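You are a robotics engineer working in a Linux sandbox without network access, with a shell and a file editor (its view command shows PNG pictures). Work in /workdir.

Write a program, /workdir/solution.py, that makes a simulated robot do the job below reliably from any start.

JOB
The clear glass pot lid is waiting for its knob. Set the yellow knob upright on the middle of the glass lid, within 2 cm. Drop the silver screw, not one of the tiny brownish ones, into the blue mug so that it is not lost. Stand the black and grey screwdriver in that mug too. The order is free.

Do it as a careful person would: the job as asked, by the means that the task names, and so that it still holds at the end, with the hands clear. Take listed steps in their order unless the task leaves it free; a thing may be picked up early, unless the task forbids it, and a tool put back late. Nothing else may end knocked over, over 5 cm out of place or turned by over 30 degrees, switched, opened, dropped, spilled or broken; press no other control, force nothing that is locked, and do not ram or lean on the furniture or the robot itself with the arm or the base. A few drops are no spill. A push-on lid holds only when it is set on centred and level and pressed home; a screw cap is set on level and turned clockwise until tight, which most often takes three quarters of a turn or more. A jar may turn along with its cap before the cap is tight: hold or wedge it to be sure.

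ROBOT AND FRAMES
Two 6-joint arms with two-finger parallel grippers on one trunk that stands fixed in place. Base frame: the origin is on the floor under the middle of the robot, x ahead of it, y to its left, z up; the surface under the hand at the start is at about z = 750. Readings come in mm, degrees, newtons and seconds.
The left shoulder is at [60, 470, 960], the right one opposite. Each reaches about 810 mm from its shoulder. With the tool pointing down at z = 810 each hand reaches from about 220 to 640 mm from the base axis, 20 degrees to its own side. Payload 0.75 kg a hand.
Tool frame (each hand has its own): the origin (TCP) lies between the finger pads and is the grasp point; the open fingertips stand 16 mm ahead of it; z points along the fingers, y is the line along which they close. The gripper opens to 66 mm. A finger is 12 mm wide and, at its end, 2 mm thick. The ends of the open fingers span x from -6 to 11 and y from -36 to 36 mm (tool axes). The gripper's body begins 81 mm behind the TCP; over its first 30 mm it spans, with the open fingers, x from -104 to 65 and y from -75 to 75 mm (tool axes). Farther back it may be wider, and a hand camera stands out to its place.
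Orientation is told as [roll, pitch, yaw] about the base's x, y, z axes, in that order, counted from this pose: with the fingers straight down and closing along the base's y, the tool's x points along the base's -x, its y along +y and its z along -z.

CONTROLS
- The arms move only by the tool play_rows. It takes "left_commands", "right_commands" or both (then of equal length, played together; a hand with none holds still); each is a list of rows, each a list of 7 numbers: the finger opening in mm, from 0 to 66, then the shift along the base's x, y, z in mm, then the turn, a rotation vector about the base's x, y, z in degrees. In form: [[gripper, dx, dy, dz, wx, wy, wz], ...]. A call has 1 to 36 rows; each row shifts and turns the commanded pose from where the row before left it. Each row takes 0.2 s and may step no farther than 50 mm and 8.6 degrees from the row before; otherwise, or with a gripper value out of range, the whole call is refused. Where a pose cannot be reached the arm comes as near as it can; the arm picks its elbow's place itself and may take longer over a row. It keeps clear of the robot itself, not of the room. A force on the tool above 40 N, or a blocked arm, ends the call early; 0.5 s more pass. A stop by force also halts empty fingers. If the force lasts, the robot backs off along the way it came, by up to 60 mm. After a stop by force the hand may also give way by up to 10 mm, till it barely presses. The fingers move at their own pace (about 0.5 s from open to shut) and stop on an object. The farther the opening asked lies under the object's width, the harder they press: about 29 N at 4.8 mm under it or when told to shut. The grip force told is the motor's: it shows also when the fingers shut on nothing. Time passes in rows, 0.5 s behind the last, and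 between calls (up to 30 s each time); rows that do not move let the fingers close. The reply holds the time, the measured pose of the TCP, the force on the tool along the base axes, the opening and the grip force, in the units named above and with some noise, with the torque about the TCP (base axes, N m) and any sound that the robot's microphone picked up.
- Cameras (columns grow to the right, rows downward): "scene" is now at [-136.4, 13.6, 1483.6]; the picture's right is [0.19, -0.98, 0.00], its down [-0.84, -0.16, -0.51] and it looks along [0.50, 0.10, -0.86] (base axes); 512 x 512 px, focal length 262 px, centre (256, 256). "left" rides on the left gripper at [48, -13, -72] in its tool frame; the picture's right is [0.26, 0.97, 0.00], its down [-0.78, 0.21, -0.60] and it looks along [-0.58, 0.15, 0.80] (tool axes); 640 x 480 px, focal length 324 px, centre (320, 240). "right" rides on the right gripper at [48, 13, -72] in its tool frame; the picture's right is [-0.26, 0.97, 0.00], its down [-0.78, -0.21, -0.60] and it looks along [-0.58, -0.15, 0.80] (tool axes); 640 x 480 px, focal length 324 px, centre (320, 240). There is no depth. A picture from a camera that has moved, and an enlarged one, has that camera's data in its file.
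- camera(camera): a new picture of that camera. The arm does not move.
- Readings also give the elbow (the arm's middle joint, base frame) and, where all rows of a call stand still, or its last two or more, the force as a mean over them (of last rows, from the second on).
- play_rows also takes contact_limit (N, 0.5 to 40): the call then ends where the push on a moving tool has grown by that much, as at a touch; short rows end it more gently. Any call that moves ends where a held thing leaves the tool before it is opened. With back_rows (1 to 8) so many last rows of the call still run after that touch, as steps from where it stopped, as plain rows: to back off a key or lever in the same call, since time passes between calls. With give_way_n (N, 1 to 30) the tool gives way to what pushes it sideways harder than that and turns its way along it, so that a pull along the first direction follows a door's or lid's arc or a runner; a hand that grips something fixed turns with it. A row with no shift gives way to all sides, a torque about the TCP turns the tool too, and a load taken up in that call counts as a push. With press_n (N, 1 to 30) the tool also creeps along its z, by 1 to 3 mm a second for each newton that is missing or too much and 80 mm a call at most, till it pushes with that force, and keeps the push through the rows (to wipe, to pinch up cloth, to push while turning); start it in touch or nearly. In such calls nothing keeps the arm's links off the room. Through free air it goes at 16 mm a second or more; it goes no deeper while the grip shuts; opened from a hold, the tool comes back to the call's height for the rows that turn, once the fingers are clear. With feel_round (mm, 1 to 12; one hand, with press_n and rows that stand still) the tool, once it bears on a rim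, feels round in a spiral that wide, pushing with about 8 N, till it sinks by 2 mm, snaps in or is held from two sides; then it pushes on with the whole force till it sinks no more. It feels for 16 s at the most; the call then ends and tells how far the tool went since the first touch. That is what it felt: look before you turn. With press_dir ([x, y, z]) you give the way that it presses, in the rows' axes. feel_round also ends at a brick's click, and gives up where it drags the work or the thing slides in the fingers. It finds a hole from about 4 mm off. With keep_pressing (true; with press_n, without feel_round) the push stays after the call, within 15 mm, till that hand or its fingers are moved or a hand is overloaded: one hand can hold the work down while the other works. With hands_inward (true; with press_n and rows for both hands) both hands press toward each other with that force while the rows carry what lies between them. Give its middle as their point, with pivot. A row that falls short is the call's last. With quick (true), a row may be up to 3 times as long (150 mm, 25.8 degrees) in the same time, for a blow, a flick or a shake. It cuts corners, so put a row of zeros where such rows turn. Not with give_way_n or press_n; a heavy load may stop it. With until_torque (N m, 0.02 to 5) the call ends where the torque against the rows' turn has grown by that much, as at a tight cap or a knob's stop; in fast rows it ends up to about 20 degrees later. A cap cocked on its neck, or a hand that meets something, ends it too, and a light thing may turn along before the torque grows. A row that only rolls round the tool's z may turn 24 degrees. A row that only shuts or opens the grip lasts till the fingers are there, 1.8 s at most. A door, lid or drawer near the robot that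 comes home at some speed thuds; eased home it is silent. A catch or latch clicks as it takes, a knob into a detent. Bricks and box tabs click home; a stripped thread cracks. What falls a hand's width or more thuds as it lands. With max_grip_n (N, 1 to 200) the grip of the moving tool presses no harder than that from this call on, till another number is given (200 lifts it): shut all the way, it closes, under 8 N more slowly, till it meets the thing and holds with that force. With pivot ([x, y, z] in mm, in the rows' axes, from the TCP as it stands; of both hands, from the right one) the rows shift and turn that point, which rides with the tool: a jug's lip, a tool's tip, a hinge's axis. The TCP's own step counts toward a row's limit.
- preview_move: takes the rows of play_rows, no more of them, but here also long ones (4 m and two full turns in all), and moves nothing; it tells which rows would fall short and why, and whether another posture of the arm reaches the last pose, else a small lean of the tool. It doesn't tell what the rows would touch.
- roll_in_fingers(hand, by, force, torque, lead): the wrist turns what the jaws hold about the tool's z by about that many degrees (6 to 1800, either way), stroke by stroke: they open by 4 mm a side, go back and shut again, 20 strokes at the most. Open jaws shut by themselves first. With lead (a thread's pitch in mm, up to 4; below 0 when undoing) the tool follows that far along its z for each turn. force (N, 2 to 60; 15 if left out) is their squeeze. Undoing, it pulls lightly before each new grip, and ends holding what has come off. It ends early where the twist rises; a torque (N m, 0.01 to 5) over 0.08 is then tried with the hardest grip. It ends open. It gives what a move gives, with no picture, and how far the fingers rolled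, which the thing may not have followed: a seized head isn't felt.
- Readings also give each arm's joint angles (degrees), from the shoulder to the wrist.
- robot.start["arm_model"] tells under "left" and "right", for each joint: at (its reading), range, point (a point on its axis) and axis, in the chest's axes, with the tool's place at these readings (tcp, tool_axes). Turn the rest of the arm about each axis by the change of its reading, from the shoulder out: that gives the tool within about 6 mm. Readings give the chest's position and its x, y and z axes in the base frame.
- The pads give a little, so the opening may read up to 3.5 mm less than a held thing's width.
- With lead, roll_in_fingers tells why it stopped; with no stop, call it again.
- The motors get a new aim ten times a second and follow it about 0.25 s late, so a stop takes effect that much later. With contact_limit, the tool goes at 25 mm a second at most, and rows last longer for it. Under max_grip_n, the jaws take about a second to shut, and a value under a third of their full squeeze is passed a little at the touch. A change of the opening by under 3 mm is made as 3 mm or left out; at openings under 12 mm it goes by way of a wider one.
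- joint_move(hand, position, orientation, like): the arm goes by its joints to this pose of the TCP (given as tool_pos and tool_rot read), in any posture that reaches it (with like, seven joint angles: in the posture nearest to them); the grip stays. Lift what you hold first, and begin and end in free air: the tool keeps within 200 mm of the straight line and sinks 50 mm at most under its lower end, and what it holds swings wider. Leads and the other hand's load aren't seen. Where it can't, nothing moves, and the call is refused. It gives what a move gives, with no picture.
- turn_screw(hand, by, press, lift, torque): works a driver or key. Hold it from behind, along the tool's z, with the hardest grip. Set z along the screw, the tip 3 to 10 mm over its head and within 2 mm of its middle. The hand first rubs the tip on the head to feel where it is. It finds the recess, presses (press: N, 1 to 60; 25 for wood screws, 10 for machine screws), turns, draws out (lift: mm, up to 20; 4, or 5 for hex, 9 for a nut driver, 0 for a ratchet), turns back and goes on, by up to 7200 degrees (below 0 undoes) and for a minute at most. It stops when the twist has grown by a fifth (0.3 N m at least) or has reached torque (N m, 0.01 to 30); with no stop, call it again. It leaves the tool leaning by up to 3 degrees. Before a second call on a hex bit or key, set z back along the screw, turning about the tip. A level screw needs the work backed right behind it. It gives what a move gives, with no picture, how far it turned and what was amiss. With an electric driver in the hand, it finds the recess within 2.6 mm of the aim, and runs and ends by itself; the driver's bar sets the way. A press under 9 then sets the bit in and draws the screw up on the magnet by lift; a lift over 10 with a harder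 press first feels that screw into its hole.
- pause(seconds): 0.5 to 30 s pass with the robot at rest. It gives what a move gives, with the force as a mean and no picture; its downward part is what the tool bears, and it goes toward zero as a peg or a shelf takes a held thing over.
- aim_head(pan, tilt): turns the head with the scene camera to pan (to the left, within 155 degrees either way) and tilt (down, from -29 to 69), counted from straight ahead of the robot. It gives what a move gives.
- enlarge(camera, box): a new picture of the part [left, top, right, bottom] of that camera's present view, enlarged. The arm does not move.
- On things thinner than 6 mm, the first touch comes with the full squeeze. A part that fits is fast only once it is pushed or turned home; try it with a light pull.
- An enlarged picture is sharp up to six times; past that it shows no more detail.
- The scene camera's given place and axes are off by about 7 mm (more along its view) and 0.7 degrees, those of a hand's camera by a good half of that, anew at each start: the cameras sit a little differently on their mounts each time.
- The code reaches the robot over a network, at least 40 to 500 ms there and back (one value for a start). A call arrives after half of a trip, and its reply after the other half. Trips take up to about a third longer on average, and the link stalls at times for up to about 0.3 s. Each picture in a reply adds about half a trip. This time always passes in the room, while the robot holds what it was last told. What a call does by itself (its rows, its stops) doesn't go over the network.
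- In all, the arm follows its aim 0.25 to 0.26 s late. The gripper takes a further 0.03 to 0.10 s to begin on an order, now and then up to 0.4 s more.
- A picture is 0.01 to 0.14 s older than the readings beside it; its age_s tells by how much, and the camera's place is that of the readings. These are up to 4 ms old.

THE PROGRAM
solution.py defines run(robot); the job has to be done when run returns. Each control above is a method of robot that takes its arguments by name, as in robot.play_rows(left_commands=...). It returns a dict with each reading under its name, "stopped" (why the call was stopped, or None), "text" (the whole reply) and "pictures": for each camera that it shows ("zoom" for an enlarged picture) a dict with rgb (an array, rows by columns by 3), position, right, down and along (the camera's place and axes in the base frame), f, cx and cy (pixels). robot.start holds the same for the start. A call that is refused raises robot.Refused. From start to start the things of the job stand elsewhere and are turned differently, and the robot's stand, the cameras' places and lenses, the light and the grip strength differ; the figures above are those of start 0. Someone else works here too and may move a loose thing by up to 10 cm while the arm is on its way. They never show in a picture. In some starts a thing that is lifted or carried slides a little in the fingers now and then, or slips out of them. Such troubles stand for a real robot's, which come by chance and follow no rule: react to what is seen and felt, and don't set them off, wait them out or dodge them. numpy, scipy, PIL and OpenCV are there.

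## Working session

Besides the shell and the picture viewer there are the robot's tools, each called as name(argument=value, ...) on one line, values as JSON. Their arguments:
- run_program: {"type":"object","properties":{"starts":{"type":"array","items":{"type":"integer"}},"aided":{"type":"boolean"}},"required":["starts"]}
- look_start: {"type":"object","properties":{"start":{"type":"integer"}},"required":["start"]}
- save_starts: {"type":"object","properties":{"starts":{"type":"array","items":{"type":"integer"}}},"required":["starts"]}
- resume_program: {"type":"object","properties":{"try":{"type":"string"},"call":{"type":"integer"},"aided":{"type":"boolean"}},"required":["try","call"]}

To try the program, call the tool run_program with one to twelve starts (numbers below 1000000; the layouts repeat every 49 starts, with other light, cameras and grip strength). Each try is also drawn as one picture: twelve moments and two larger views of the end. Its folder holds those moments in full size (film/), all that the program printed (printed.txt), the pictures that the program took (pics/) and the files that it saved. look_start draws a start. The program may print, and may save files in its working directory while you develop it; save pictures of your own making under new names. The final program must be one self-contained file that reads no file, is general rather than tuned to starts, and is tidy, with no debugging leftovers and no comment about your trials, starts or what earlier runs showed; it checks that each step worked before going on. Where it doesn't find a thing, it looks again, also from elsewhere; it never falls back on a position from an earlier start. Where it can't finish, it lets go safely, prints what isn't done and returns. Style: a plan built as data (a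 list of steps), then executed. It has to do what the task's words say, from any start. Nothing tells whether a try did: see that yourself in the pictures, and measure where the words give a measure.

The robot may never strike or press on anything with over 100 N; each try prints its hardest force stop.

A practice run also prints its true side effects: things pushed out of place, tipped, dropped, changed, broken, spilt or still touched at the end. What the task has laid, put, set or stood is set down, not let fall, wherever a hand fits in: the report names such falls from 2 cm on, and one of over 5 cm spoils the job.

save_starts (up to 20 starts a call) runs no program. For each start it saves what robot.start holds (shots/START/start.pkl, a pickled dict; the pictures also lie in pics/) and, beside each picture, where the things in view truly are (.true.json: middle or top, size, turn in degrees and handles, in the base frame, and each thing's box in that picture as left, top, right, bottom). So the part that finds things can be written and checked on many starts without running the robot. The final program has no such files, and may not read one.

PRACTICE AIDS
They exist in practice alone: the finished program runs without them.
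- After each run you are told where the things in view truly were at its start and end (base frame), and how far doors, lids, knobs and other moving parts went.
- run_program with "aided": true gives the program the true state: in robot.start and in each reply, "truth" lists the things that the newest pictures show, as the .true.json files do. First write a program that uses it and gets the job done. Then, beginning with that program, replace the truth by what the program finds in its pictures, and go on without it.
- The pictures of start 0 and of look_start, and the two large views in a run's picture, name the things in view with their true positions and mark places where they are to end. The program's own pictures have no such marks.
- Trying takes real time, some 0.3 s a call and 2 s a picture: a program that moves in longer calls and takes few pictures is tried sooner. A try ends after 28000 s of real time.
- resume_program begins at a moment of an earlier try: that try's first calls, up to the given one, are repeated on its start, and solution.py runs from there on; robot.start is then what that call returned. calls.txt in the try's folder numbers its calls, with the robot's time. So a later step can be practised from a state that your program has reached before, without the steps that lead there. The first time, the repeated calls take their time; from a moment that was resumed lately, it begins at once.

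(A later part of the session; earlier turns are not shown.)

```bash
cd /workdir && sed -n 1,480p solution.py
```

```text
"""Put the knob on the glass lid, and the silver screw and the screwdriver into the mug.

The head camera surveys the bench, the hand cameras guide the last centimetres, and heights are
found by touch. Lengths are in mm and angles in degrees, in the base frame unless said otherwise.
"""
import re
from contextlib import contextmanager
from dataclasses import dataclass, replace
from functools import partial
from itertools import product

import cv2
import numpy as np
from scipy import ndimage
from scipy.spatial.transform import Rotation

TABLE = 750.0
UP = np.array([0.0, 0.0, 1.0])
FINGERS_DOWN = np.diag([-1.0, 1.0, -1.0])
TIP = 16.0                              # fingertips ahead of the TCP
PINCH = np.array([3.0, 0.0, TIP])       # middle of the fingertips, in tool axes
CAMERA = np.array([48.0, 0.0, -72.0])   # about where the hand's camera sits, in tool axes
WIDE, FULL_SQUEEZE = 66.0, 200.0
TRAVEL = TABLE + 160                    # TCP height that clears everything within reach
BENCH, BENCH_HALF = np.array([470.0, 60.0, TABLE]), np.array([300.0, 520.0])
DECK_FRONT, DECK_TOP = 176.0, 835.0     # the robot's own deck overhangs the bench


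class Trouble(Exception):
    """A step did not work; the plan decides whether to try it again."""


class Gone(Trouble):
    """A close look did not show a thing where it was expected."""


# ---------------------------------------------------------------- geometry

def turn(vector):
    return Rotation.from_rotvec(vector, degrees=True).as_matrix()


def turn_vector(matrix):
    return Rotation.from_matrix(matrix).as_rotvec(degrees=True)


def heading(angle):
    return np.array([np.cos(np.radians(angle)), np.sin(np.radians(angle)), 0.0])


def bearing(vector):
    return np.degrees(np.arctan2(vector[1], vector[0]))


def at_height(point, z):
    return np.array([point[0], point[1], z], float)


def flat_distance(a, b):
    return float(np.hypot(a[0] - b[0], a[1] - b[1]))


def wrapped(angle):
    return (angle + 180) % 360 - 180


def tool_frame(yaw, pitch=0.0, roll=0.0):
    """Fingers down, then leant forward by pitch and to the left by roll, then turned by yaw."""
    return Rotation.from_euler("ZXY", [yaw, roll, -pitch], degrees=True).as_matrix() @ FINGERS_DOWN


# ---------------------------------------------------------------- arms

def eased(count):
    return (1 - np.cos(np.linspace(0, np.pi, count + 1)[1:])) / 2


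class Chain:
    """Kinematics of one arm, from the model that the robot gives at the start."""

    MOVING = [0, 1, 3, 4, 5, 6]
    MIN_ELBOW, EASY_ELBOW = 30.0, 44.0      # with a straighter elbow, friction reads as a large force

    def __init__(self, start, name):
        model = start["arm_model"][name]
        chest = np.array(start["chest position"])
        self.zero = np.array(model["at"])[self.MOVING]
        self.points = np.array(model["point"])[self.MOVING] + chest
        self.axes = np.array(model["axis"])[self.MOVING]
        self.axes /= np.linalg.norm(self.axes, axis=1, keepdims=True)
        self.low, self.high = np.array(model["range"])[self.MOVING].T + [[4.0], [-4.0]]
        self.low[2] = self.MIN_ELBOW
        self.tcp = np.array(model["tcp"]) + chest
        self.frame = Rotation.from_matrix(np.array(model["tool_axes"]).T).as_matrix()
        self.shoulder = self.points[1]

    def links(self, joints):
        """The tool's pose, and each joint's axis and a point on it."""
        rot, shift, axes, points = np.eye(3), np.zeros(3), [], []
        for axis, point, step in zip(self.axes, self.points, turn(self.axes * (joints - self.zero)[:, None])):
            axes.append(rot @ axis)
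            points.append(rot @ point + shift)
            shift = shift + rot @ (point - step @ point)
            rot = rot @ step
        return rot @ self.tcp + shift, rot @ self.frame, np.array(axes), np.array(points)

    def pose(self, joints):
        return self.links(joints)[:2]

    def solve(self, pos, rot, seed):
        """The joint angles near the seed that give this pose, or None."""
        joints = np.array(seed, float)
        for _ in range(40):
            p, r, axes, points = self.links(joints)
            error = np.r_[pos - p, 3 * turn_vector(rot @ r.T)]
            if np.abs(error).max() < 0.03:
                return joints
            jac = np.vstack([np.radians(np.cross(axes, p - points)).T, 3 * axes.T])
            step = np.linalg.solve(jac.T @ jac + 1e-3 * np.eye(6), jac.T @ error)
            joints += step * min(1.0, 25 / np.abs(step).max())
        return None

    def posture(self, pos, rot):
        """Elbow-up joint angles within the limits for this pose, or None."""
        wrist = pos - rot[:, 2] * np.linalg.norm(self.tcp - self.points[4])
        if np.linalg.norm(wrist - self.shoulder) > 600:
            return None
        azimuth = bearing(wrist - self.shoulder)
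        seed = np.array([azimuth * self.axes[0, 2], 15, 90, 0, 70, 0])
        twist = turn_vector(self.pose(seed)[1].T @ rot)[2]
        seed[5] = twist * np.sign(self.axes[5] @ self.frame[:, 2])
        joints = self.solve(pos, rot, seed)
        if joints is None:
            return None
        joints = wrapped(joints)
        return joints if self.allows(joints) else None

    def line(self, joints, pos, rot, pace):
        """The joint track of a straight move that starts and ends softly, or None."""
        start, start_rot = self.pose(joints)
        shift, spin = pos - start, turn_vector(rot @ start_rot.T)
        track = []
        for part in eased(int(1.5 * max(np.linalg.norm(shift) / pace, np.linalg.norm(spin) / 7)) + 1):
            joints = self.solve(start + part * shift, turn(part * spin) @ start_rot, joints)
            if joints is None:
                return None
            track.append(joints)
        return track

    def allows(self, joints):
        return bool(np.all(joints > self.low) and np.all(joints < self.high))


class Arm:
    """One arm. Its joints are soft, so every command leads each joint by its friction and sag."""

    FRICTION = np.array([0.16, 1.1, 0.3, 0.12, 0.12, 0.25])
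    BLOCKED = 20.0      # a miss that friction and sag do not explain
    BORNE = 7.0         # an upward force, in N, that friction does not explain

    def __init__(self, robot, name):
        self.robot, self.name = robot, name
        self.chain = Chain(robot.start, name)
        self.home = at_height(self.chain.shoulder, TABLE + 250) + [190, 0, 0]
        self.aim = None
        self.grip, self.squeeze = WIDE, FULL_SQUEEZE
        self.forget_leads()
        self.read(robot.start)

    def forget_leads(self):
        """Go back to the plain leads; refined ones hold only near the posture where they were learnt."""
        self.lead = {1: self.FRICTION.copy(), -1: -self.FRICTION}

    @property
    def parked(self):
        return flat_distance(self.pos, self.home) < 25

    @property
    def feeling_step(self):
        """The step with which to feel for things; the arm is stiffer near its shoulder."""
        return np.clip(flat_distance(self.pos, self.chain.shoulder) / 190, 1, 2.3)

    def read(self, reply):
        self.pos = np.array(reply[self.name + "_tool_pos"])
        angles = reply[self.name + "_tool_rot"]
        self.rot = Rotation.from_euler("xyz", angles, degrees=True).as_matrix() @ FINGERS_DOWN
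        self.force = np.array(reply[self.name + "_force"])
        self.width = reply[self.name + "_width"]
        read = np.array(reply[self.name + "_joint angles"])[Chain.MOVING]
        fine = self.chain.solve(self.pos, self.rot, read)
        self.joints = fine if fine is not None and np.abs(fine - read).max() < 0.5 else read

    def command_for(self, joints, way):
        """The pose to command so that joints moving this way (-1 to 1 each) stop at these angles."""
        reach = flat_distance(self.chain.pose(joints)[0], self.chain.shoulder)
        sag = np.array([0, -0.0026 * reach, -0.4, 0, 0, 0])
        lead = (self.lead[1] * (1 + way) + self.lead[-1] * (1 - way)) / 2
        return self.chain.pose(joints + sag + lead)

    def anchor(self):
        """Make the commanded pose known; it is unknown at the start and after a stop."""
        pos, rot = self.command_for(self.joints, np.zeros(6))
        angles = Rotation.from_matrix(rot @ FINGERS_DOWN).as_euler("xyz", degrees=True)
        self.read(self.robot.joint_move(hand=self.name, position=pos.tolist(), orientation=angles.tolist(),
                                        like=np.insert(self.joints, 2, 0).tolist()))
        self.aim = pos, rot

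    def play(self, poses):
        """Command these poses in turn."""
        rows, (pos, rot) = [], self.aim
        for next_pos, next_rot in poses:
            shift, spin = next_pos - pos, turn_vector(next_rot @ rot.T)
            parts = int(max(np.linalg.norm(shift) / 49, np.linalg.norm(spin) / 8.4)) + 1
            rows += [np.r_[self.grip, shift / parts, spin / parts].tolist()] * parts
            pos, rot = next_pos, next_rot
        self.aim = None
        for first in range(0, len(rows), 36):
            reply = self.robot.play_rows(**{self.name + "_commands": rows[first:first + 36]},
                                         max_grip_n=self.squeeze if self.grip == 0 else FULL_SQUEEZE)
            self.read(reply)
            if reply["stopped"]:
                raise Trouble(f"the {self.name} arm was stopped: {reply['stopped']}")
        self.aim = pos, rot

    def follow(self, track, free=True):
        """Move along a track of joint angles, and ease off at its end so that nothing creeps.

        A move through free air must arrive, and what it misses by refines the leads."""
        if self.aim is None:
            self.anchor()
        poses, way, before = [], np.zeros(6), self.joints
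        for joints in track:
            moved = np.abs(joints - before) > 0.04
            way = np.where(moved, np.sign(joints - before), way)
            before = np.where(moved, joints, before)
            poses.append(self.command_for(joints, way))
        self.play(poses + [poses[-1], self.command_for(track[-1], np.zeros(6))])
        if not free:
            return
        if np.linalg.norm(self.chain.pose(track[-1])[0] - self.pos) > self.BLOCKED:
            self.follow([self.joints], free=False)
            raise Trouble(f"something is in the {self.name} arm's way")
        miss = np.clip(track[-1] - self.joints, -0.6, 0.6) * (way != 0) * (self.force[2] < self.BORNE)
        for sign, lead in self.lead.items():
            lead += miss * np.where(way == sign, 0.45, 0.3)
            np.clip(lead, sign * self.FRICTION - 0.7, sign * self.FRICTION + 0.7, out=lead)

    def may_take(self, postures):
        """Whether the robot, which keeps its arms off its own body, would let the arm take these in turn."""
        lead_in = [self.joints + part / 8 * (postures[0] - self.joints) for part in range(1, 8)]
        poses = [self.aim or (self.pos, self.rot)] + [self.chain.pose(joints) for joints in lead_in + postures]
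        rows = [np.r_[self.grip, to[0] - at[0], turn_vector(to[1] @ at[1].T)].tolist()
                for at, to in zip(poses, poses[1:])]
        reply = self.robot.preview_move(**{self.name + "_commands": rows})
        short_rows = reply.get(self.name + " hand would fall short", "").partition("(")[0]
        return all(int(row) <= len(lead_in) for row in re.findall(r"\d+", short_rows))

    def line(self, pos, rot, pace):
        track = self.chain.line(self.joints, pos, rot, pace)
        if track is None:
            raise Trouble(f"the {self.name} arm cannot follow a line to {pos.round()}")
        return track

    def travel(self, pos, rot):
        goal = self.chain.posture(pos, rot)
        if goal is None:
            raise Trouble(f"the {self.name} arm cannot reach {pos.round()}")
        self.take_posture(goal)

    def take_posture(self, goal):
        """A long, straight move in which the wrist turns the way that its limits allow."""
        shift, change = self.chain.pose(goal)[0] - self.pos, goal - self.joints
        count = int(1.5 * max(np.linalg.norm(shift) / 40, np.abs(change).max() / 7)) + 1
        track = []
        for part in eased(count):
            joints = self.joints + part * change
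            straight = self.chain.solve(self.pos + part * shift, self.chain.pose(joints)[1], joints)
            track.append(straight if straight is not None and np.abs(straight - joints).max() < 25 else joints)
        self.forget_leads()
        self.follow(track)

    def go(self, pos, rot=None, pace=30.0, within=None):
        """Move straight to a pose; with `within`, correct until the TCP is that near to it or is held up."""
        rot = self.rot if rot is None else rot
        for _ in range(6):
            self.follow(self.line(pos, rot, pace))
            if within is None or np.linalg.norm(self.pos - pos) < within or self.force[2] > self.BORNE:
                break

        if self.aim is None:
            self.anchor()
        self.grip = float(opening)
        self.play([self.aim] * 3)

    def bear_down(self):
        """Press lightly on what is under the fingers, so that they stay on it as they shut."""
        joints = self.line(self.pos - self.feeling_step / 2 * UP, self.rot, 30)[-1]
        way = np.sign(joints - self.joints) * (np.abs(joints - self.joints) > 0.04)
        self.play([self.command_for(joints, way)] * 2)

    def pinch(self, squeeze):
        self.squeeze = squeeze
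        self.set_grip(0)
        self.follow([self.joints], free=False)

    def rise(self, z):
        """Lift the TCP to a height, drawing it toward the shoulder as far as keeps the elbow bent."""
        if self.pos[2] > z - 5:
            return
        inward = heading(bearing(self.chain.shoulder - self.pos))
        bend = np.clip(self.joints[2], Chain.MIN_ELBOW + 3, Chain.EASY_ELBOW)
        for pull in range(0, 150, 5):
            goal = at_height(self.pos, z) + pull * inward
            joints = self.chain.solve(goal, self.rot, self.joints)
            if joints is not None and joints[2] > bend:
                break
        self.go(goal)

    def park(self):
        """Go to the side, out of the head camera's way."""
        if not self.parked:
            self.rise(TABLE + 250)
            self.travel(self.home, tool_frame(0))

    def touch_down(self, depth):
        """Sink in small steps until something holds the hand up, then take the load off it."""
        start, rot, step, heights = self.pos, self.rot, self.feeling_step, [np.inf, self.pos[2]]
        for sunk in np.arange(step, depth, step):
            self.follow(self.line(start - sunk * UP, rot, 30), free=False)
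            heights.append(self.pos[2])
            stalled = self.pos[2] - (start[2] - sunk) > 2.8 * step and heights[-3] - heights[-1] < 0.45 * step
            if stalled or self.force[2] > 2 * self.BORNE:
                return self.follow([self.joints], free=False)
        raise Trouble(f"the {self.name} hand felt nothing under it")


# ---------------------------------------------------------------- pictures

def ramp(value, zero, one):
    return np.clip((value - zero) / (one - zero), 0, 1).astype(np.float32)


def blur(image, sigma):
    return cv2.GaussianBlur(np.asarray(image, np.float32), (0, 0), max(sigma, 0.3))


def disc(radius):
    return cv2.getStructuringElement(cv2.MORPH_ELLIPSE, (2 * round(radius) + 1,) * 2)


def grown(mask, radius):
    return cv2.dilate(mask.astype(np.uint8), disc(radius)) > 0


@dataclass
class Picture:
    """An image with its pinhole camera. `axes` holds right, down and along as rows; `free` is
    true where the robot itself does not block the view."""

    rgb: np.ndarray
    position: np.ndarray
    axes: np.ndarray
    focal: float
    centre: np.ndarray
    free: np.ndarray = None

    @classmethod
    def of(cls, shot):
        axes = np.array([shot["right"], shot["down"], shot["along"]])
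        return cls(shot["rgb"], np.array(shot["position"]), axes, shot["f"], np.array([shot["cx"], shot["cy"]]))

    def in_frame(self, origin, rot):
        """The same picture, with its camera told in another frame."""
        return replace(self, position=(self.position - origin) @ rot, axes=self.axes @ rot)

    def project(self, points):
        local = (np.asarray(points) - self.position) @ self.axes.T
        return self.centre + self.focal * local[..., :2] / np.maximum(local[..., 2:], 1e-3)

    def on_plane(self, point, normal):
        """Where each pixel's ray meets a plane."""
        rows, columns = np.indices(self.rgb.shape[:2]) + 0.5
        rays = (np.dstack([columns, rows]) - self.centre) / self.focal @ self.axes[:2] + self.axes[2]
        return self.position + rays * ((point - self.position) @ normal / (rays @ normal))[..., None]

    def cast(self, points, z):
        """Slide points along their lines of sight to a height."""
        rays = points - self.position
        return self.position + rays * (z - self.position[2]) / rays[..., 2:]

    def sample(self, points, image):
        """An image's values at a 2-D array of points in space; zero where they are out of view."""
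        pixels = np.clip(self.project(points) - 0.5, -9, 9999).astype(np.float32)
        return cv2.remap(np.asarray(image, np.float32), pixels, None, cv2.INTER_LINEAR)


@dataclass
class Find:
    """Where a thing was seen, which way its axis points, how well it matched (1 is perfect), and
    what share of its outline was in view."""

    point: np.ndarray
    axis: np.ndarray
    score: float
    in_view: float = 1.0

    def if_fits(self, fit, in_view):
        """Itself, if enough of the outline was in view and that part matched well; else None."""
        return self if self.in_view >= in_view and self.score >= fit * self.in_view else None


class Overhead:
    """Part of a picture redrawn from straight above, to scale at one height, with its colours sorted."""

    def __init__(self, picture, centre, half, step):
        self.picture, self.centre, self.step = picture, np.array(centre, float), step
        ticks = [np.arange(-int(h / step), int(h / step) + 1) * step for h in np.broadcast_to(half, 2)]
        self.points = self.centre + np.stack(np.meshgrid(*ticks, [0.0], indexing="ij"), -1)[:, :, 0]
        pixels_per_step = step * picture.focal / np.linalg.norm(self.centre - picture.position)
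        self.rgb = picture.sample(self.points, blur(picture.rgb, max(0.7, 0.4 * pixels_per_step)))
        self.seen = picture.sample(self.points, picture.free) > 0.99
        red, green, blue = np.moveaxis(self.rgb, -1, 0)
        self.warmth = (red - blue) / (red + blue + 8)
        rich = ramp((green - blue) / (red + 8), 0.33, 0.43) * ramp(self.warmth, 0.2, 0.4) * ramp(green - blue, 20, 45)
        hue = (green - blue) / np.maximum(red - blue, 8)
        glaring = ramp(hue, 0.45, 0.52) * ramp(self.warmth, 0.16, 0.26) * ramp(green - blue, 38, 52)
        self.yellow = np.maximum(rich, glaring)
        wooden = self.seen & (self.warmth > 0.3) & (self.yellow == 0)
        self.wood = float(np.median(self.warmth[wooden])) if wooden.sum() > 50 else 0.55
        self.blue = ramp(self.warmth, -0.15, -0.3)
        self.grey = ramp(self.warmth / self.wood, 0.75, 0.45) - self.blue

    def away(self, point):
        return np.linalg.norm((self.points - point)[..., :2], axis=-1)

    def around(self, values, size):
        """The median of values from 0 to 1 over a square of this size about each point."""
        coarse = np.uint8(255 * np.clip(values[::4, ::4], 0, 1))
        return cv2.resize(cv2.medianBlur(coarse, int(size / self.step / 8) * 2 + 1), values.shape[::-1]) / 255

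    def outline(self, profile, axis, point, margin=0):
        """The silhouette of a turned solid, as a mask with `point` at its middle."""
        across = np.linalg.svd(axis[None])[2][1:]
        angles = np.linspace(0, 2 * np.pi, 48, endpoint=False)
        circle = np.c_[np.cos(angles), np.sin(angles)] @ across
        rings = np.array([point + along * axis + radius * circle for along, radius in profile])
        cells = (self.picture.cast(rings, point[2]) - point)[..., 1::-1] / self.step
        half = (np.abs(cells).max((0, 1)) + margin).astype(int) + 1
        mask = np.zeros(2 * half[::-1] + 1, np.uint8)
        fine = cv2.resize(mask, None, fx=3, fy=3)
        for pair in zip(cells, cells[1:]):
            corners = np.round(3 * (np.vstack(pair) + half) + 1).astype(np.int32)
            cv2.fillConvexPoly(fine, cv2.convexHull(corners), 255)
        return cv2.resize(fine, mask.shape[::-1], interpolation=cv2.INTER_AREA).astype(np.float32) / 255

    def match(self, colour, profile, axes, softness, scales=(1,), reach=np.inf):
        """The place and axis at which a turned solid's outline best fits the edges of a colour."""
        sigma = softness / self.step
        edges = (colour - blur(colour * self.seen, sigma) / (blur(self.seen, sigma) + 1e-3)) * self.seen
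        allowed = self.away(self.centre) <= reach
        finds = []
        for axis, scale in product(axes, scales):
            mask = self.outline(np.array(profile) * scale, axis, self.centre, margin=3 * sigma)
            ideal = mask - blur(mask, sigma)
            kernel = blur(ideal, sigma / 4)
            scores = cv2.filter2D(edges, -1, kernel / (kernel * ideal).sum(), borderType=cv2.BORDER_CONSTANT)
            cell = np.unravel_index(np.argmax(scores * allowed), scores.shape)
            finds.append((scores[cell], cell, axis, kernel * ideal))
        score, cell, axis, weights = max(finds, key=lambda find: find[0])
        in_view = cv2.filter2D(np.float32(self.seen), -1, weights / weights.sum(), borderType=cv2.BORDER_CONSTANT)
        return Find(self.points[cell], axis, float(score), float(in_view[cell]))

    def blobs(self, mask):
        """Each connected patch of a mask, as (window into the view, patch within the window)."""
        labels, _ = ndimage.label(mask & self.seen)
        pad = int(8 / self.step) + 1
        for index, box in enumerate(ndimage.find_objects(labels), 1):
            window = tuple(slice(max(side.start - pad, 0), side.stop + pad) for side in box)
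            yield window, labels[window] == index
```

```bash
cd /workdir && sed -n 480,940p solution.py
```

```text
            yield window, labels[window] == index


# ---------------------------------------------------------------- finding the things
# A profile lists (distance along the axis, radius). Each finder takes a picture, the middle of
# the area to search and its half size, and returns a Find or None.

KNOB = [(-3, 26), (3, 25)]
LID = [(0, 79.5), (1, 79.5)]
MUG_MOUTH = [(-0.5, 39.5), (0, 39.5)]
MUG_BOTTOM = [(-0.5, 33), (0, 33)]
SCREW = [(-1.8, 2.4), (-0.3, 3.9), (1.4, 3.9), (1.5, 1.9), (11.5, 1.9), (13.3, 1.1)]
BUTT = 144.0
DRIVER = [(along - BUTT, radius) for along, radius in [
    (0, 7), (5, 12), (20, 14), (45, 14), (66, 12), (82, 10), (88, 10), (99, 13), (105, 12.5),
    (109, 8), (109.1, 2.8), (218, 2.8), (225, 0.8)]]
SCALES = np.arange(0.92, 1.11, 0.02)
LID_TOP = TABLE + 22
MUG_TOP, MUG_FLOOR = TABLE + 95, TABLE + 6


def level_axes(middle, span, step):
    return [heading(middle + offset) for offset in np.arange(-span, span + 0.1, step)]


def find_knob(picture, near, half, foot=TABLE):
    """The knob's disc; the axis runs along its ridge."""
    view = Overhead(picture, at_height(near, foot + 3), half, 1.0)
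    yellow = view.yellow.copy()
    for window, patch in view.blobs(yellow > 0.7):
        if patch.sum() > 3800:
            yellow[window][grown(patch, 4)] = 0
    knob = view.match(yellow, KNOB, [UP], 5, SCALES).if_fits(0.5, 0.3)
    if not knob:
        return None
    top = Overhead(picture, knob.point + 14 * UP, 24, 0.4)
    inner = (top.away(knob.point) < 17) & ~grown(~top.seen | (blur(top.yellow, 4) < 0.3), 3)
    slopes = np.stack(np.gradient(blur(top.rgb, 1.5), axis=(0, 1)), -1)[inner].reshape(-1, 2)
    slopes = slopes / np.sqrt(np.linalg.norm(slopes, axis=1, keepdims=True) + 0.5)
    knob.axis = np.r_[np.linalg.eigh(slopes.T @ slopes)[1][:, 0], 0]
    return knob


def find_lid(picture, near, half, scales=SCALES):
    """The glass makes the wood under it paler than the wood next to it."""
    view = Overhead(picture, at_height(near, TABLE + 2), half, 1.5)
    view.seen &= ~grown(view.yellow > 0.5, 3)
    wood = np.clip(cv2.dilate(blur(view.warmth * view.seen, 2), disc(15)), 0.4 * view.wood, view.wood)
    return view.match(ramp(view.warmth / wood, 0.9, 0.55), LID, [UP], 8, scales).if_fits(0.55, 0.18)


def find_mug(picture, near, half):
    """The middle of the mug's mouth: a pale disc edged with blue."""
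    view = Overhead(picture, at_height(near, MUG_TOP), half, 1.0)
    by_blue = ndimage.distance_transform_edt(view.blue < 0.5) < 85
    return view.match(view.grey * by_blue, MUG_MOUTH, [UP], 6, SCALES).if_fits(0.5, 0.3)


def find_driver(picture, near, half):
    """The lying screwdriver, by the place on its shaft where it is gripped; the axis points to its tip."""
    wide = Overhead(picture, at_height(near, TABLE + 12), np.add(half, 100), 3.0)
    rough = wide.match(wide.grey, DRIVER, level_axes(0, 180, 4), 9)
    close = Overhead(picture, rough.point, 160, 1.0)
    return close.match(close.grey, DRIVER, level_axes(bearing(rough.axis), 5, 1), 4, reach=20).if_fits(0.55, 0.4)


def find_held_driver(picture, backdrop, grip, axis, hinge):
    """The screwdriver in the fingers, which may have let it swing about the line along which they close.

    `backdrop` is the same scene without it: where that is grey too, the change in brightness counts."""
    view, behind = (Overhead(shown, grip, 260, 1.5) for shown in (picture, backdrop))
    change = ramp(np.abs(np.log((view.rgb.mean(-1) + 8) / (behind.rgb.mean(-1) + 8))), 0.2, 0.4)
    colour = view.grey * np.where(grown(behind.grey > 0.4, 1), change, 1)
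    axes = [turn(hinge * angle) @ axis for angle in range(-24, 49, 2)]
    return view.match(colour, DRIVER, axes, 5, reach=45).if_fits(0.3, 0.5)


def speck_in_mug(picture, mug):
    """How much brighter the brightest speck on the mug's dark floor is than what surrounds it."""
    view = Overhead(picture, at_height(mug.point, MUG_FLOOR + 4), 55, 0.5)
    light = blur(np.log(view.rgb.mean(-1) + 8), 1)
    view.seen &= np.linalg.norm((picture.cast(view.points, MUG_TOP) - mug.point)[..., :2], axis=-1) < 33
    middle = view.match(-light, MUG_BOTTOM, [UP], 2, SCALES, reach=15).point
    floor = ~grown(~view.seen, 4) & (view.away(middle) < 30)
    around = cv2.dilate(cv2.erode(np.where(floor, light, light.max()), disc(10)), disc(10))
    return float(blur((light - around) * floor, 2.5).max())


def change_in_mouth(before, after):
    """How much the shading in the mug's mouth differs between two surveys; zero unless both show it."""
    shadings = []
    for picture in (before, after):
        mug = find_mug(picture, BENCH, BENCH_HALF)
        if not mug:
            return 0.0
        view = Overhead(picture, mug.point, 33, 0.5)
        shadings.append(blur(np.log(view.rgb.mean(-1) + 8), 2)[disc(66) > 0])
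    return float(np.std(shadings[1] - shadings[0]))


def screw_spots(picture, near, half):
    """Small grey patches that lie free on the wood, the most silvery first."""
    view = Overhead(picture, at_height(near, TABLE + 7), half, 0.7)
    paleness = 1 - view.warmth / np.maximum(view.around(view.warmth, 30), 0.8 * view.wood)
    wooden = view.seen & (paleness < 0.25) & (view.yellow < 0.5)
    spots = []
    for window, patch in view.blobs(paleness > 0.35):
        amount = np.minimum(paleness[window][patch], 1).sum() * view.step ** 2
        if 8 < amount < 110 and view.blue[window][patch].mean() < 0.1:
            ring = grown(patch, 6 / view.step) & ~grown(patch, 2 / view.step)
            if wooden[window][ring].mean() > 0.7 and view.seen[window][grown(patch, 2)].all():
                spots.append(Find(view.points[window][patch].mean(0), UP, float(amount)))
    return sorted(spots, key=lambda spot: -spot.score)


def silvery(view):
    """What is paler than the wood next to it or, where glare pales the wood too, lighter or darker."""
    light, wood = (view.rgb.mean(-1) + 8) / 263, view.around(view.warmth, 21)
    contrast = np.abs(np.log(light / np.maximum(view.around(light, 21), 0.01)))
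    pale = ramp(view.warmth / np.maximum(wood, 0.15), 0.8, 0.5)
    return np.maximum(pale, ramp(contrast, 0.2, 0.5) * ramp(wood, 0.35, 0.2)) * (1 - view.blue)


def screw_stances(picture, spot):
    """The screw's head from close by, were it standing on its tip, on its head, or lying.

    The axis points from the head to the tip."""
    lying = [0.986 * axis - 0.167 * UP for axis in level_axes(0, 180, 10)]
    views = [Overhead(picture, picture.cast(spot, TABLE + height), 28, 0.25) for height in (13.3, 1.8, 3.8)]
    return [view.match(silvery(view), SCREW, axes, 1.5, reach=16) for view, axes in zip(views, ([-UP], [UP], lying))]


def find_screw(picture, near, half, doubted=()):
    """The silver screw, not at one of the doubted places; the brownish ones make much fainter spots."""
    spots = (spot for spot in screw_spots(picture, near, half) if spot.score > 30)
    return next((spot for spot in spots if all(flat_distance(spot.point, place) > 12 for place in doubted)), None)


def find_screw_closely(picture, near, half):
    """The silver screw by its outline, in a hand camera's picture."""
    finds = [find for spot in screw_spots(picture, near, half)[:4] for find in screw_stances(picture, spot.point)
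             if find.score > max(0.44, 19 / spot.score)]
    return max(finds, key=lambda find: find.score, default=None)


class ScrewFollower:
    """A finder that keeps to a screw already found, and judges its stance from all pictures together."""

    def __init__(self):
        self.evidence = np.zeros(3)

    def __call__(self, picture, near, half=None):
        finds = screw_stances(picture, near)
        self.evidence += [find.score for find in finds]
        return finds[np.argmax(self.evidence)].if_fits(0.3, 0.5)


def fingertip_corners(view, fingers):
    """The inner corner of each wide open fingertip that is next to the camera, from their mask, or None."""
    labels, _ = ndimage.label(ndimage.binary_opening(fingers, iterations=2))
    corners = []
    for side in (1, -1):
        sizes = np.bincount(labels[side * view.points[..., 1] > WIDE / 2], minlength=2)
        finger = view.points[labels == 1 + np.argmax(sizes[1:])] * [1, side, 1]
        if not len(finger):
            return None
        front = finger[np.argmax(finger[:, 0] - 0.3 * finger[:, 1]), 0]
        corners.append([front, side * finger[finger[:, 0] > front - 5, 1].min(), TIP])
    return np.array(corners)


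# ---------------------------------------------------------------- cameras and free space

def gripper_points(opening):
    """Points on the outside of the fingers, the rail, the camera and its bracket, in tool axes."""
    points = []
    for back in range(0, 97, 12):
        depth, outer = 6 + 0.2 * back, min(opening / 2 + 2 + 0.45 * back, 75)
        points += product([PINCH[0] - depth, PINCH[0] + depth], [-outer, outer], [TIP - back])
    points += product([-30, 30], [-75, -40, 40, 75], [-78, -110])
    points += product([-104, -70], [-30, 0, 30], [-81, -110])
    points += product([35, 68], [-34, 0, 34], [-60, -110])
    return np.array(points, float)


class Eyes:
    """The head camera and the two hand cameras."""

    TILE_FOCAL = 1150

    def __init__(self, robot):
        self.robot = robot
        robot.aim_head(pan=5, tilt=52)
        self.whole = Picture.of(robot.camera(camera="scene")["pictures"]["scene"])
        self.mount_errors = {}

    def head(self, centre, half):
        """A sharp picture of an area, stitched from enlargements."""
        corners = [centre + np.r_[half * np.array(signs), 0] for signs in product([-1, 1], repeat=2)]
        size = np.array(self.whole.rgb.shape[1::-1])
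        pixels = np.clip(self.whole.project(corners), 0, size)
        low, high = pixels.min(0), pixels.max(0)
        side = round(size[0] * self.whole.focal / self.TILE_FOCAL)
        count = np.clip(np.ceil((high - low) / side - 0.25), 1, size // side).astype(int)
        left, top = np.clip((low + high - count * side) // 2, 0, size - count * side).astype(int).tolist()
        tiles = [[self.robot.enlarge(camera="scene", box=[x, y, x + side, y + side])["pictures"]["zoom"]
                  for x in range(left, left + count[0] * side, side)]
                 for y in range(top, top + count[1] * side, side)]
        picture = Picture.of(tiles[0][0])
        picture.rgb = np.vstack([np.hstack([tile["rgb"] for tile in row]) for row in tiles])
        picture.free = picture.on_plane(DECK_TOP * UP, UP)[..., 0] > DECK_FRONT
        return picture

    def hand(self, arm):
        """A picture from a hand, with its fingers masked out once its camera's true place is known."""
        shot = Picture.of(self.robot.camera(camera=arm.name)["pictures"][arm.name])
        if arm not in self.mount_errors:
            return replace(shot, free=np.ones(shot.rgb.shape[:2], bool))
        shot.position = shot.position + arm.rot @ self.mount_errors[arm]
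        x, y, _ = np.moveaxis(shot.in_frame(arm.pos, arm.rot).on_plane(TIP * UP, UP), -1, 0)
        outward = np.abs(y) - arm.width / 2
        between = (outward < -1.5) & (arm.width > 16)
        return replace(shot, free=between | (x > PINCH[0] + 6.5 - 0.2 * np.maximum(outward, 0)))

    def calibrate(self, arm, pictures):
        """Learn a hand camera's true place from the fingertips: they stay grey while the background changes."""
        fingers, error = True, np.zeros(3)
        for count, picture in enumerate(pictures, 1):
            local = picture.in_frame(arm.pos, arm.rot)
            view = Overhead(local, TIP * UP, [28, WIDE / 2 + 30], 0.25)
            fingers = fingers & (view.grey > 0.5)
            if count < 3 or (corners := fingertip_corners(view, fingers)) is None:
                continue
            askew, gap, _ = corners[0] - corners[1]
            if abs(askew) < 2.6 and abs(gap - arm.width) < 14:
                error = PINCH + [5, 0, 0] - arm.width / gap * (corners.mean(0) - local.position) - local.position
                break
        self.mount_errors[arm] = error


class Room:
    """How far each point over the bench is from anything, judged from one head picture.

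    Whatever is not wood is taken to be as tall as its outline allows, except for the lid with
    its knob, and for `cleared`: circles (middle, radius) around what is to be gripped."""

    STEP, TALLEST = 4.0, 105

    def __init__(self, picture, lid, cleared):
        view = Overhead(picture, BENCH, BENCH_HALF + 120, self.STEP)
        taken = (view.grey + view.blue + view.yellow) * view.seen > 0.4
        ceiling = np.full(taken.shape, self.TALLEST)
        if lid:
            ceiling = np.where(view.away(lid.point) < 92, 6 + 44 * ramp(view.away(lid.point), 85, 30), ceiling)
        for middle, radius in cleared:
            ceiling[view.away(middle) < radius] = 0
        self.origin = view.points[0, 0]
        column, layers = np.ones_like(taken), []
        for height in np.arange(0, self.TALLEST + 60, self.STEP):
            cells = self.cells(picture.cast(view.points + height * UP, TABLE), taken.shape)
            column = column & taken[cells] & (height < ceiling)
            layers.append(column)
        self.distance = ndimage.distance_transform_edt(~np.dstack(layers)) * self.STEP

    def align(self, surveyed, seen):
        """Shift the room so that a thing of the survey lies where a hand has seen it."""
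        self.origin = self.origin + at_height(seen.point - surveyed.point, 0)

    def cells(self, points, shape):
        index = np.round((points - self.origin) / self.STEP).astype(int)
        return tuple(np.clip(index[..., k], 0, length - 1) for k, length in enumerate(shape))

    def clearance(self, points):
        deck = np.linalg.norm(np.maximum(points[..., ::2] - [DECK_FRONT, DECK_TOP], 0), axis=-1)
        return np.minimum(self.distance[self.cells(points, self.distance.shape)], deck)

    def crowding(self, pos, rot, opening):
        """A cost that grows as the gripper in this pose comes near things."""
        gaps = self.clearance(pos + gripper_points(opening) @ rot.T)
        return float(12 * (ramp(gaps, 24, 0) ** 2).sum())


# ---------------------------------------------------------------- skills that the steps share

YAWS = range(-180, 180, 15)
SURVEYED, SEEN = 42, 15     # reach to spare toward a place known from the head's camera, or from the hand's
MARGIN = np.array([10.0, 0.0, 5.0])     # room to spare toward the robot's body
# Where a hand searches from: degrees from straight ahead toward the middle, and distance from its shoulder.
SEARCH = [(0, 190), (40, 220), (62, 340), (68, 470), (50, 540), (48, 430), (30, 340), (0, 330), (8, 470), (30, 510)]


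@dataclass
class Load:
    """What a hand holds: where and how it was taken, where it is to go, and its place in tool axes."""

    arm: Arm
    least_width: float
    pos: np.ndarray
    angles: tuple
    lifted: np.ndarray      # the joint angles at carrying height
    target: Find
    offset: np.ndarray


class Job:
    def __init__(self, robot):
        self.arms = [Arm(robot, "left"), Arm(robot, "right")]
        self.eyes = Eyes(robot)
        self.refusal = robot.Refused
        self.picture = self.first_picture = None
        self.ready = False
        self.load = None
        self.approaches, self.failed_approaches = [], []
        self.doubted_spots = []

    @contextmanager
    def allowing_setbacks(self):
        """Report what goes wrong and carry on; the approach that led to it is shunned from then on."""
        self.approaches = []
        try:
            yield
        except (Trouble, self.refusal) as setback:
            print(f"Setback: {setback}.")
            self.failed_approaches += self.approaches[-1:]

    def survey(self):
        for arm in self.arms:
            arm.park()
        for arm in self.arms:
            if arm not in self.eyes.mount_errors:
                self.eyes.calibrate(arm, (picture for picture, _ in self.sweep(arm, 270)))
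                arm.park()
        self.picture = self.eyes.head(BENCH, BENCH_HALF)
        self.first_picture = self.first_picture or self.picture

    def sweep(self, arm, height):
        """Pictures of the bench from a hand, one after another, each with the middle of what it shows."""
        for angle, reach in SEARCH:
            yaw, arm.grip = -angle * np.sign(arm.chain.shoulder[1]), WIDE
            spot = at_height(arm.chain.shoulder + reach * heading(yaw), TABLE + height)
            arm.rise(spot[2])
            arm.travel(spot, tool_frame(yaw, 0 if reach < 450 else 15))
            yield self.eyes.hand(arm), spot + 80 * heading(yaw)

    def locate(self, finder, what, closely=None):
        """Find a thing in the last survey; failing that, search the bench with the hands' cameras.

        A small thing has a finder of its own for that, and is sought from lower down."""
        find = finder(self.picture, BENCH, BENCH_HALF)
        for arm in self.arms:
            if not find:
                views = self.sweep(arm, 165 if closely else 270)
                find = next(filter(None, ((closely or finder)(*view, 200) for view in views)), None)
                arm.park()
        if not find:
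            raise Trouble(f"the {what} is nowhere to be seen")
        return find

    def nearest_arm(self, point):
        return min(self.arms, key=lambda arm: flat_distance(arm.chain.shoulder, point))

    def room(self, *cleared):
        return Room(self.picture, find_lid(self.picture, BENCH, BENCH_HALF), cleared)

    def choose(self, arm, pos, choices, cost, slack, hover=TRAVEL):
        """The cheapest (cost, angles) with which the arm can bring the TCP down onto a place, or None.

        The arm should have `slack` to spare in its reach; doing with less costs more."""
        azimuth = bearing(pos - arm.chain.shoulder)
        shunned = [yaw for place, yaw in self.failed_approaches if flat_distance(place, pos) < 60]
        ranked = []
        for angles in choices:
            price = cost(angles) + (wrapped(angles[0] - azimuth) / 90) ** 2
            price += sum(4 for yaw in shunned if abs(wrapped(angles[0] - yaw)) < 25)
            ranked += [(price, slack, angles), (price + 30, slack / 3, angles)]
        for price, spare, angles in sorted(ranked):
            rot = tool_frame(*angles)
            far, near = (descent(arm, point, rot, hover) for point in (pos + spare * heading(azimuth), pos - MARGIN))
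            if far and near and arm.may_take(near):
                return price, angles
        return None

    def home_in(self, arm, finder, what, find, angles, heights, aside=0):
        """Look at a thing from each height in turn, and return where it is by the arm's own readings.

        The hand keeps the thing `aside` by that much toward its camera. If the thing has been moved,
        a loaded hand follows it; an empty one must plan its grasp anew."""
        self.approaches.append((find.point, angles[0]))
        arm.rise(min(heights[0], TRAVEL))
        rot, move, allowed = tool_frame(*angles), arm.travel, 55
        for height in heights:
            for _ in range(3 if self.load else 1):
                move(look_from(find.point - aside * rot[:, 0], rot, height), rot)
                self.check_load()
                before, find = find, finder(self.eyes.hand(arm), find.point, 170 if self.load else 80)
                if not find or flat_distance(find.point, before.point) < allowed:
                    break
            if not find or flat_distance(find.point, before.point) >= allowed:
                raise Gone(f"the {what} is not where it was")
            move, allowed = arm.go, 20
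        return find

    def take(self, arm, what, find, target, widths, angles, carried_at, squeeze=FULL_SQUEEZE):
        """Shut the fingers on a thing, make sure that it is between them, and lift it."""
        arm.pinch(squeeze)
        if not widths[0] < arm.width < widths[1]:
            raise Trouble(f"the fingers missed the {what}")
        offset = (find.point - arm.pos) @ arm.rot * [1, 0, 1]
        self.load = Load(arm, widths[0], arm.pos, angles, arm.joints, target, offset)
        arm.go(arm.pos + 25 * UP, pace=8)
        self.check_load()
        arm.rise(carried_at)
        self.load.lifted = arm.joints

    def check_load(self):
        if self.load and self.load.arm.width < self.load.least_width:
            self.load = None
            raise Trouble("the load slipped out of the fingers")

    def release(self, opening):
        self.check_load()
        self.load.arm.set_grip(opening)
        self.load = None

    def lay_down(self, pos, rot):
        """Lower the load until it rests, let go, and draw the hand back."""
        arm = self.load.arm
        arm.go(pos + 28 * UP, rot)
        arm.go(pos + 12 * UP, rot, pace=10, within=3)
        self.check_load()
        arm.touch_down(45)
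        self.release(arm.width + 20)
        arm.go(arm.pos - 40 * arm.rot[:, 2], pace=12)

    def put_back(self, as_last_resort):
        """Set the load down where it was taken from or, as a last resort, right under the hand."""
        load, arm = self.load, self.load.arm
        arm.set_grip(0)
        self.check_load()
        if as_last_resort:
            arm.touch_down(arm.pos[2] - TABLE + 20)
            return self.release(WIDE)
        arm.rise(arm.chain.pose(load.lifted)[0][2])
        arm.take_posture(load.lifted)
        self.lay_down(load.pos, tool_frame(*load.angles))

    def start_afresh(self):
        """Get both hands empty and clear of the bench, and survey it; `ready` tells whether that worked."""
        self.ready = False
        for attempt in range(6):
            with self.allowing_setbacks():
                if self.load:
                    self.put_back(as_last_resort=attempt > 2)
                for arm in self.arms:
                    if arm.grip == 0:
                        arm.set_grip(min(arm.width + 14, WIDE))
                self.survey()
                self.ready = True
                return
```

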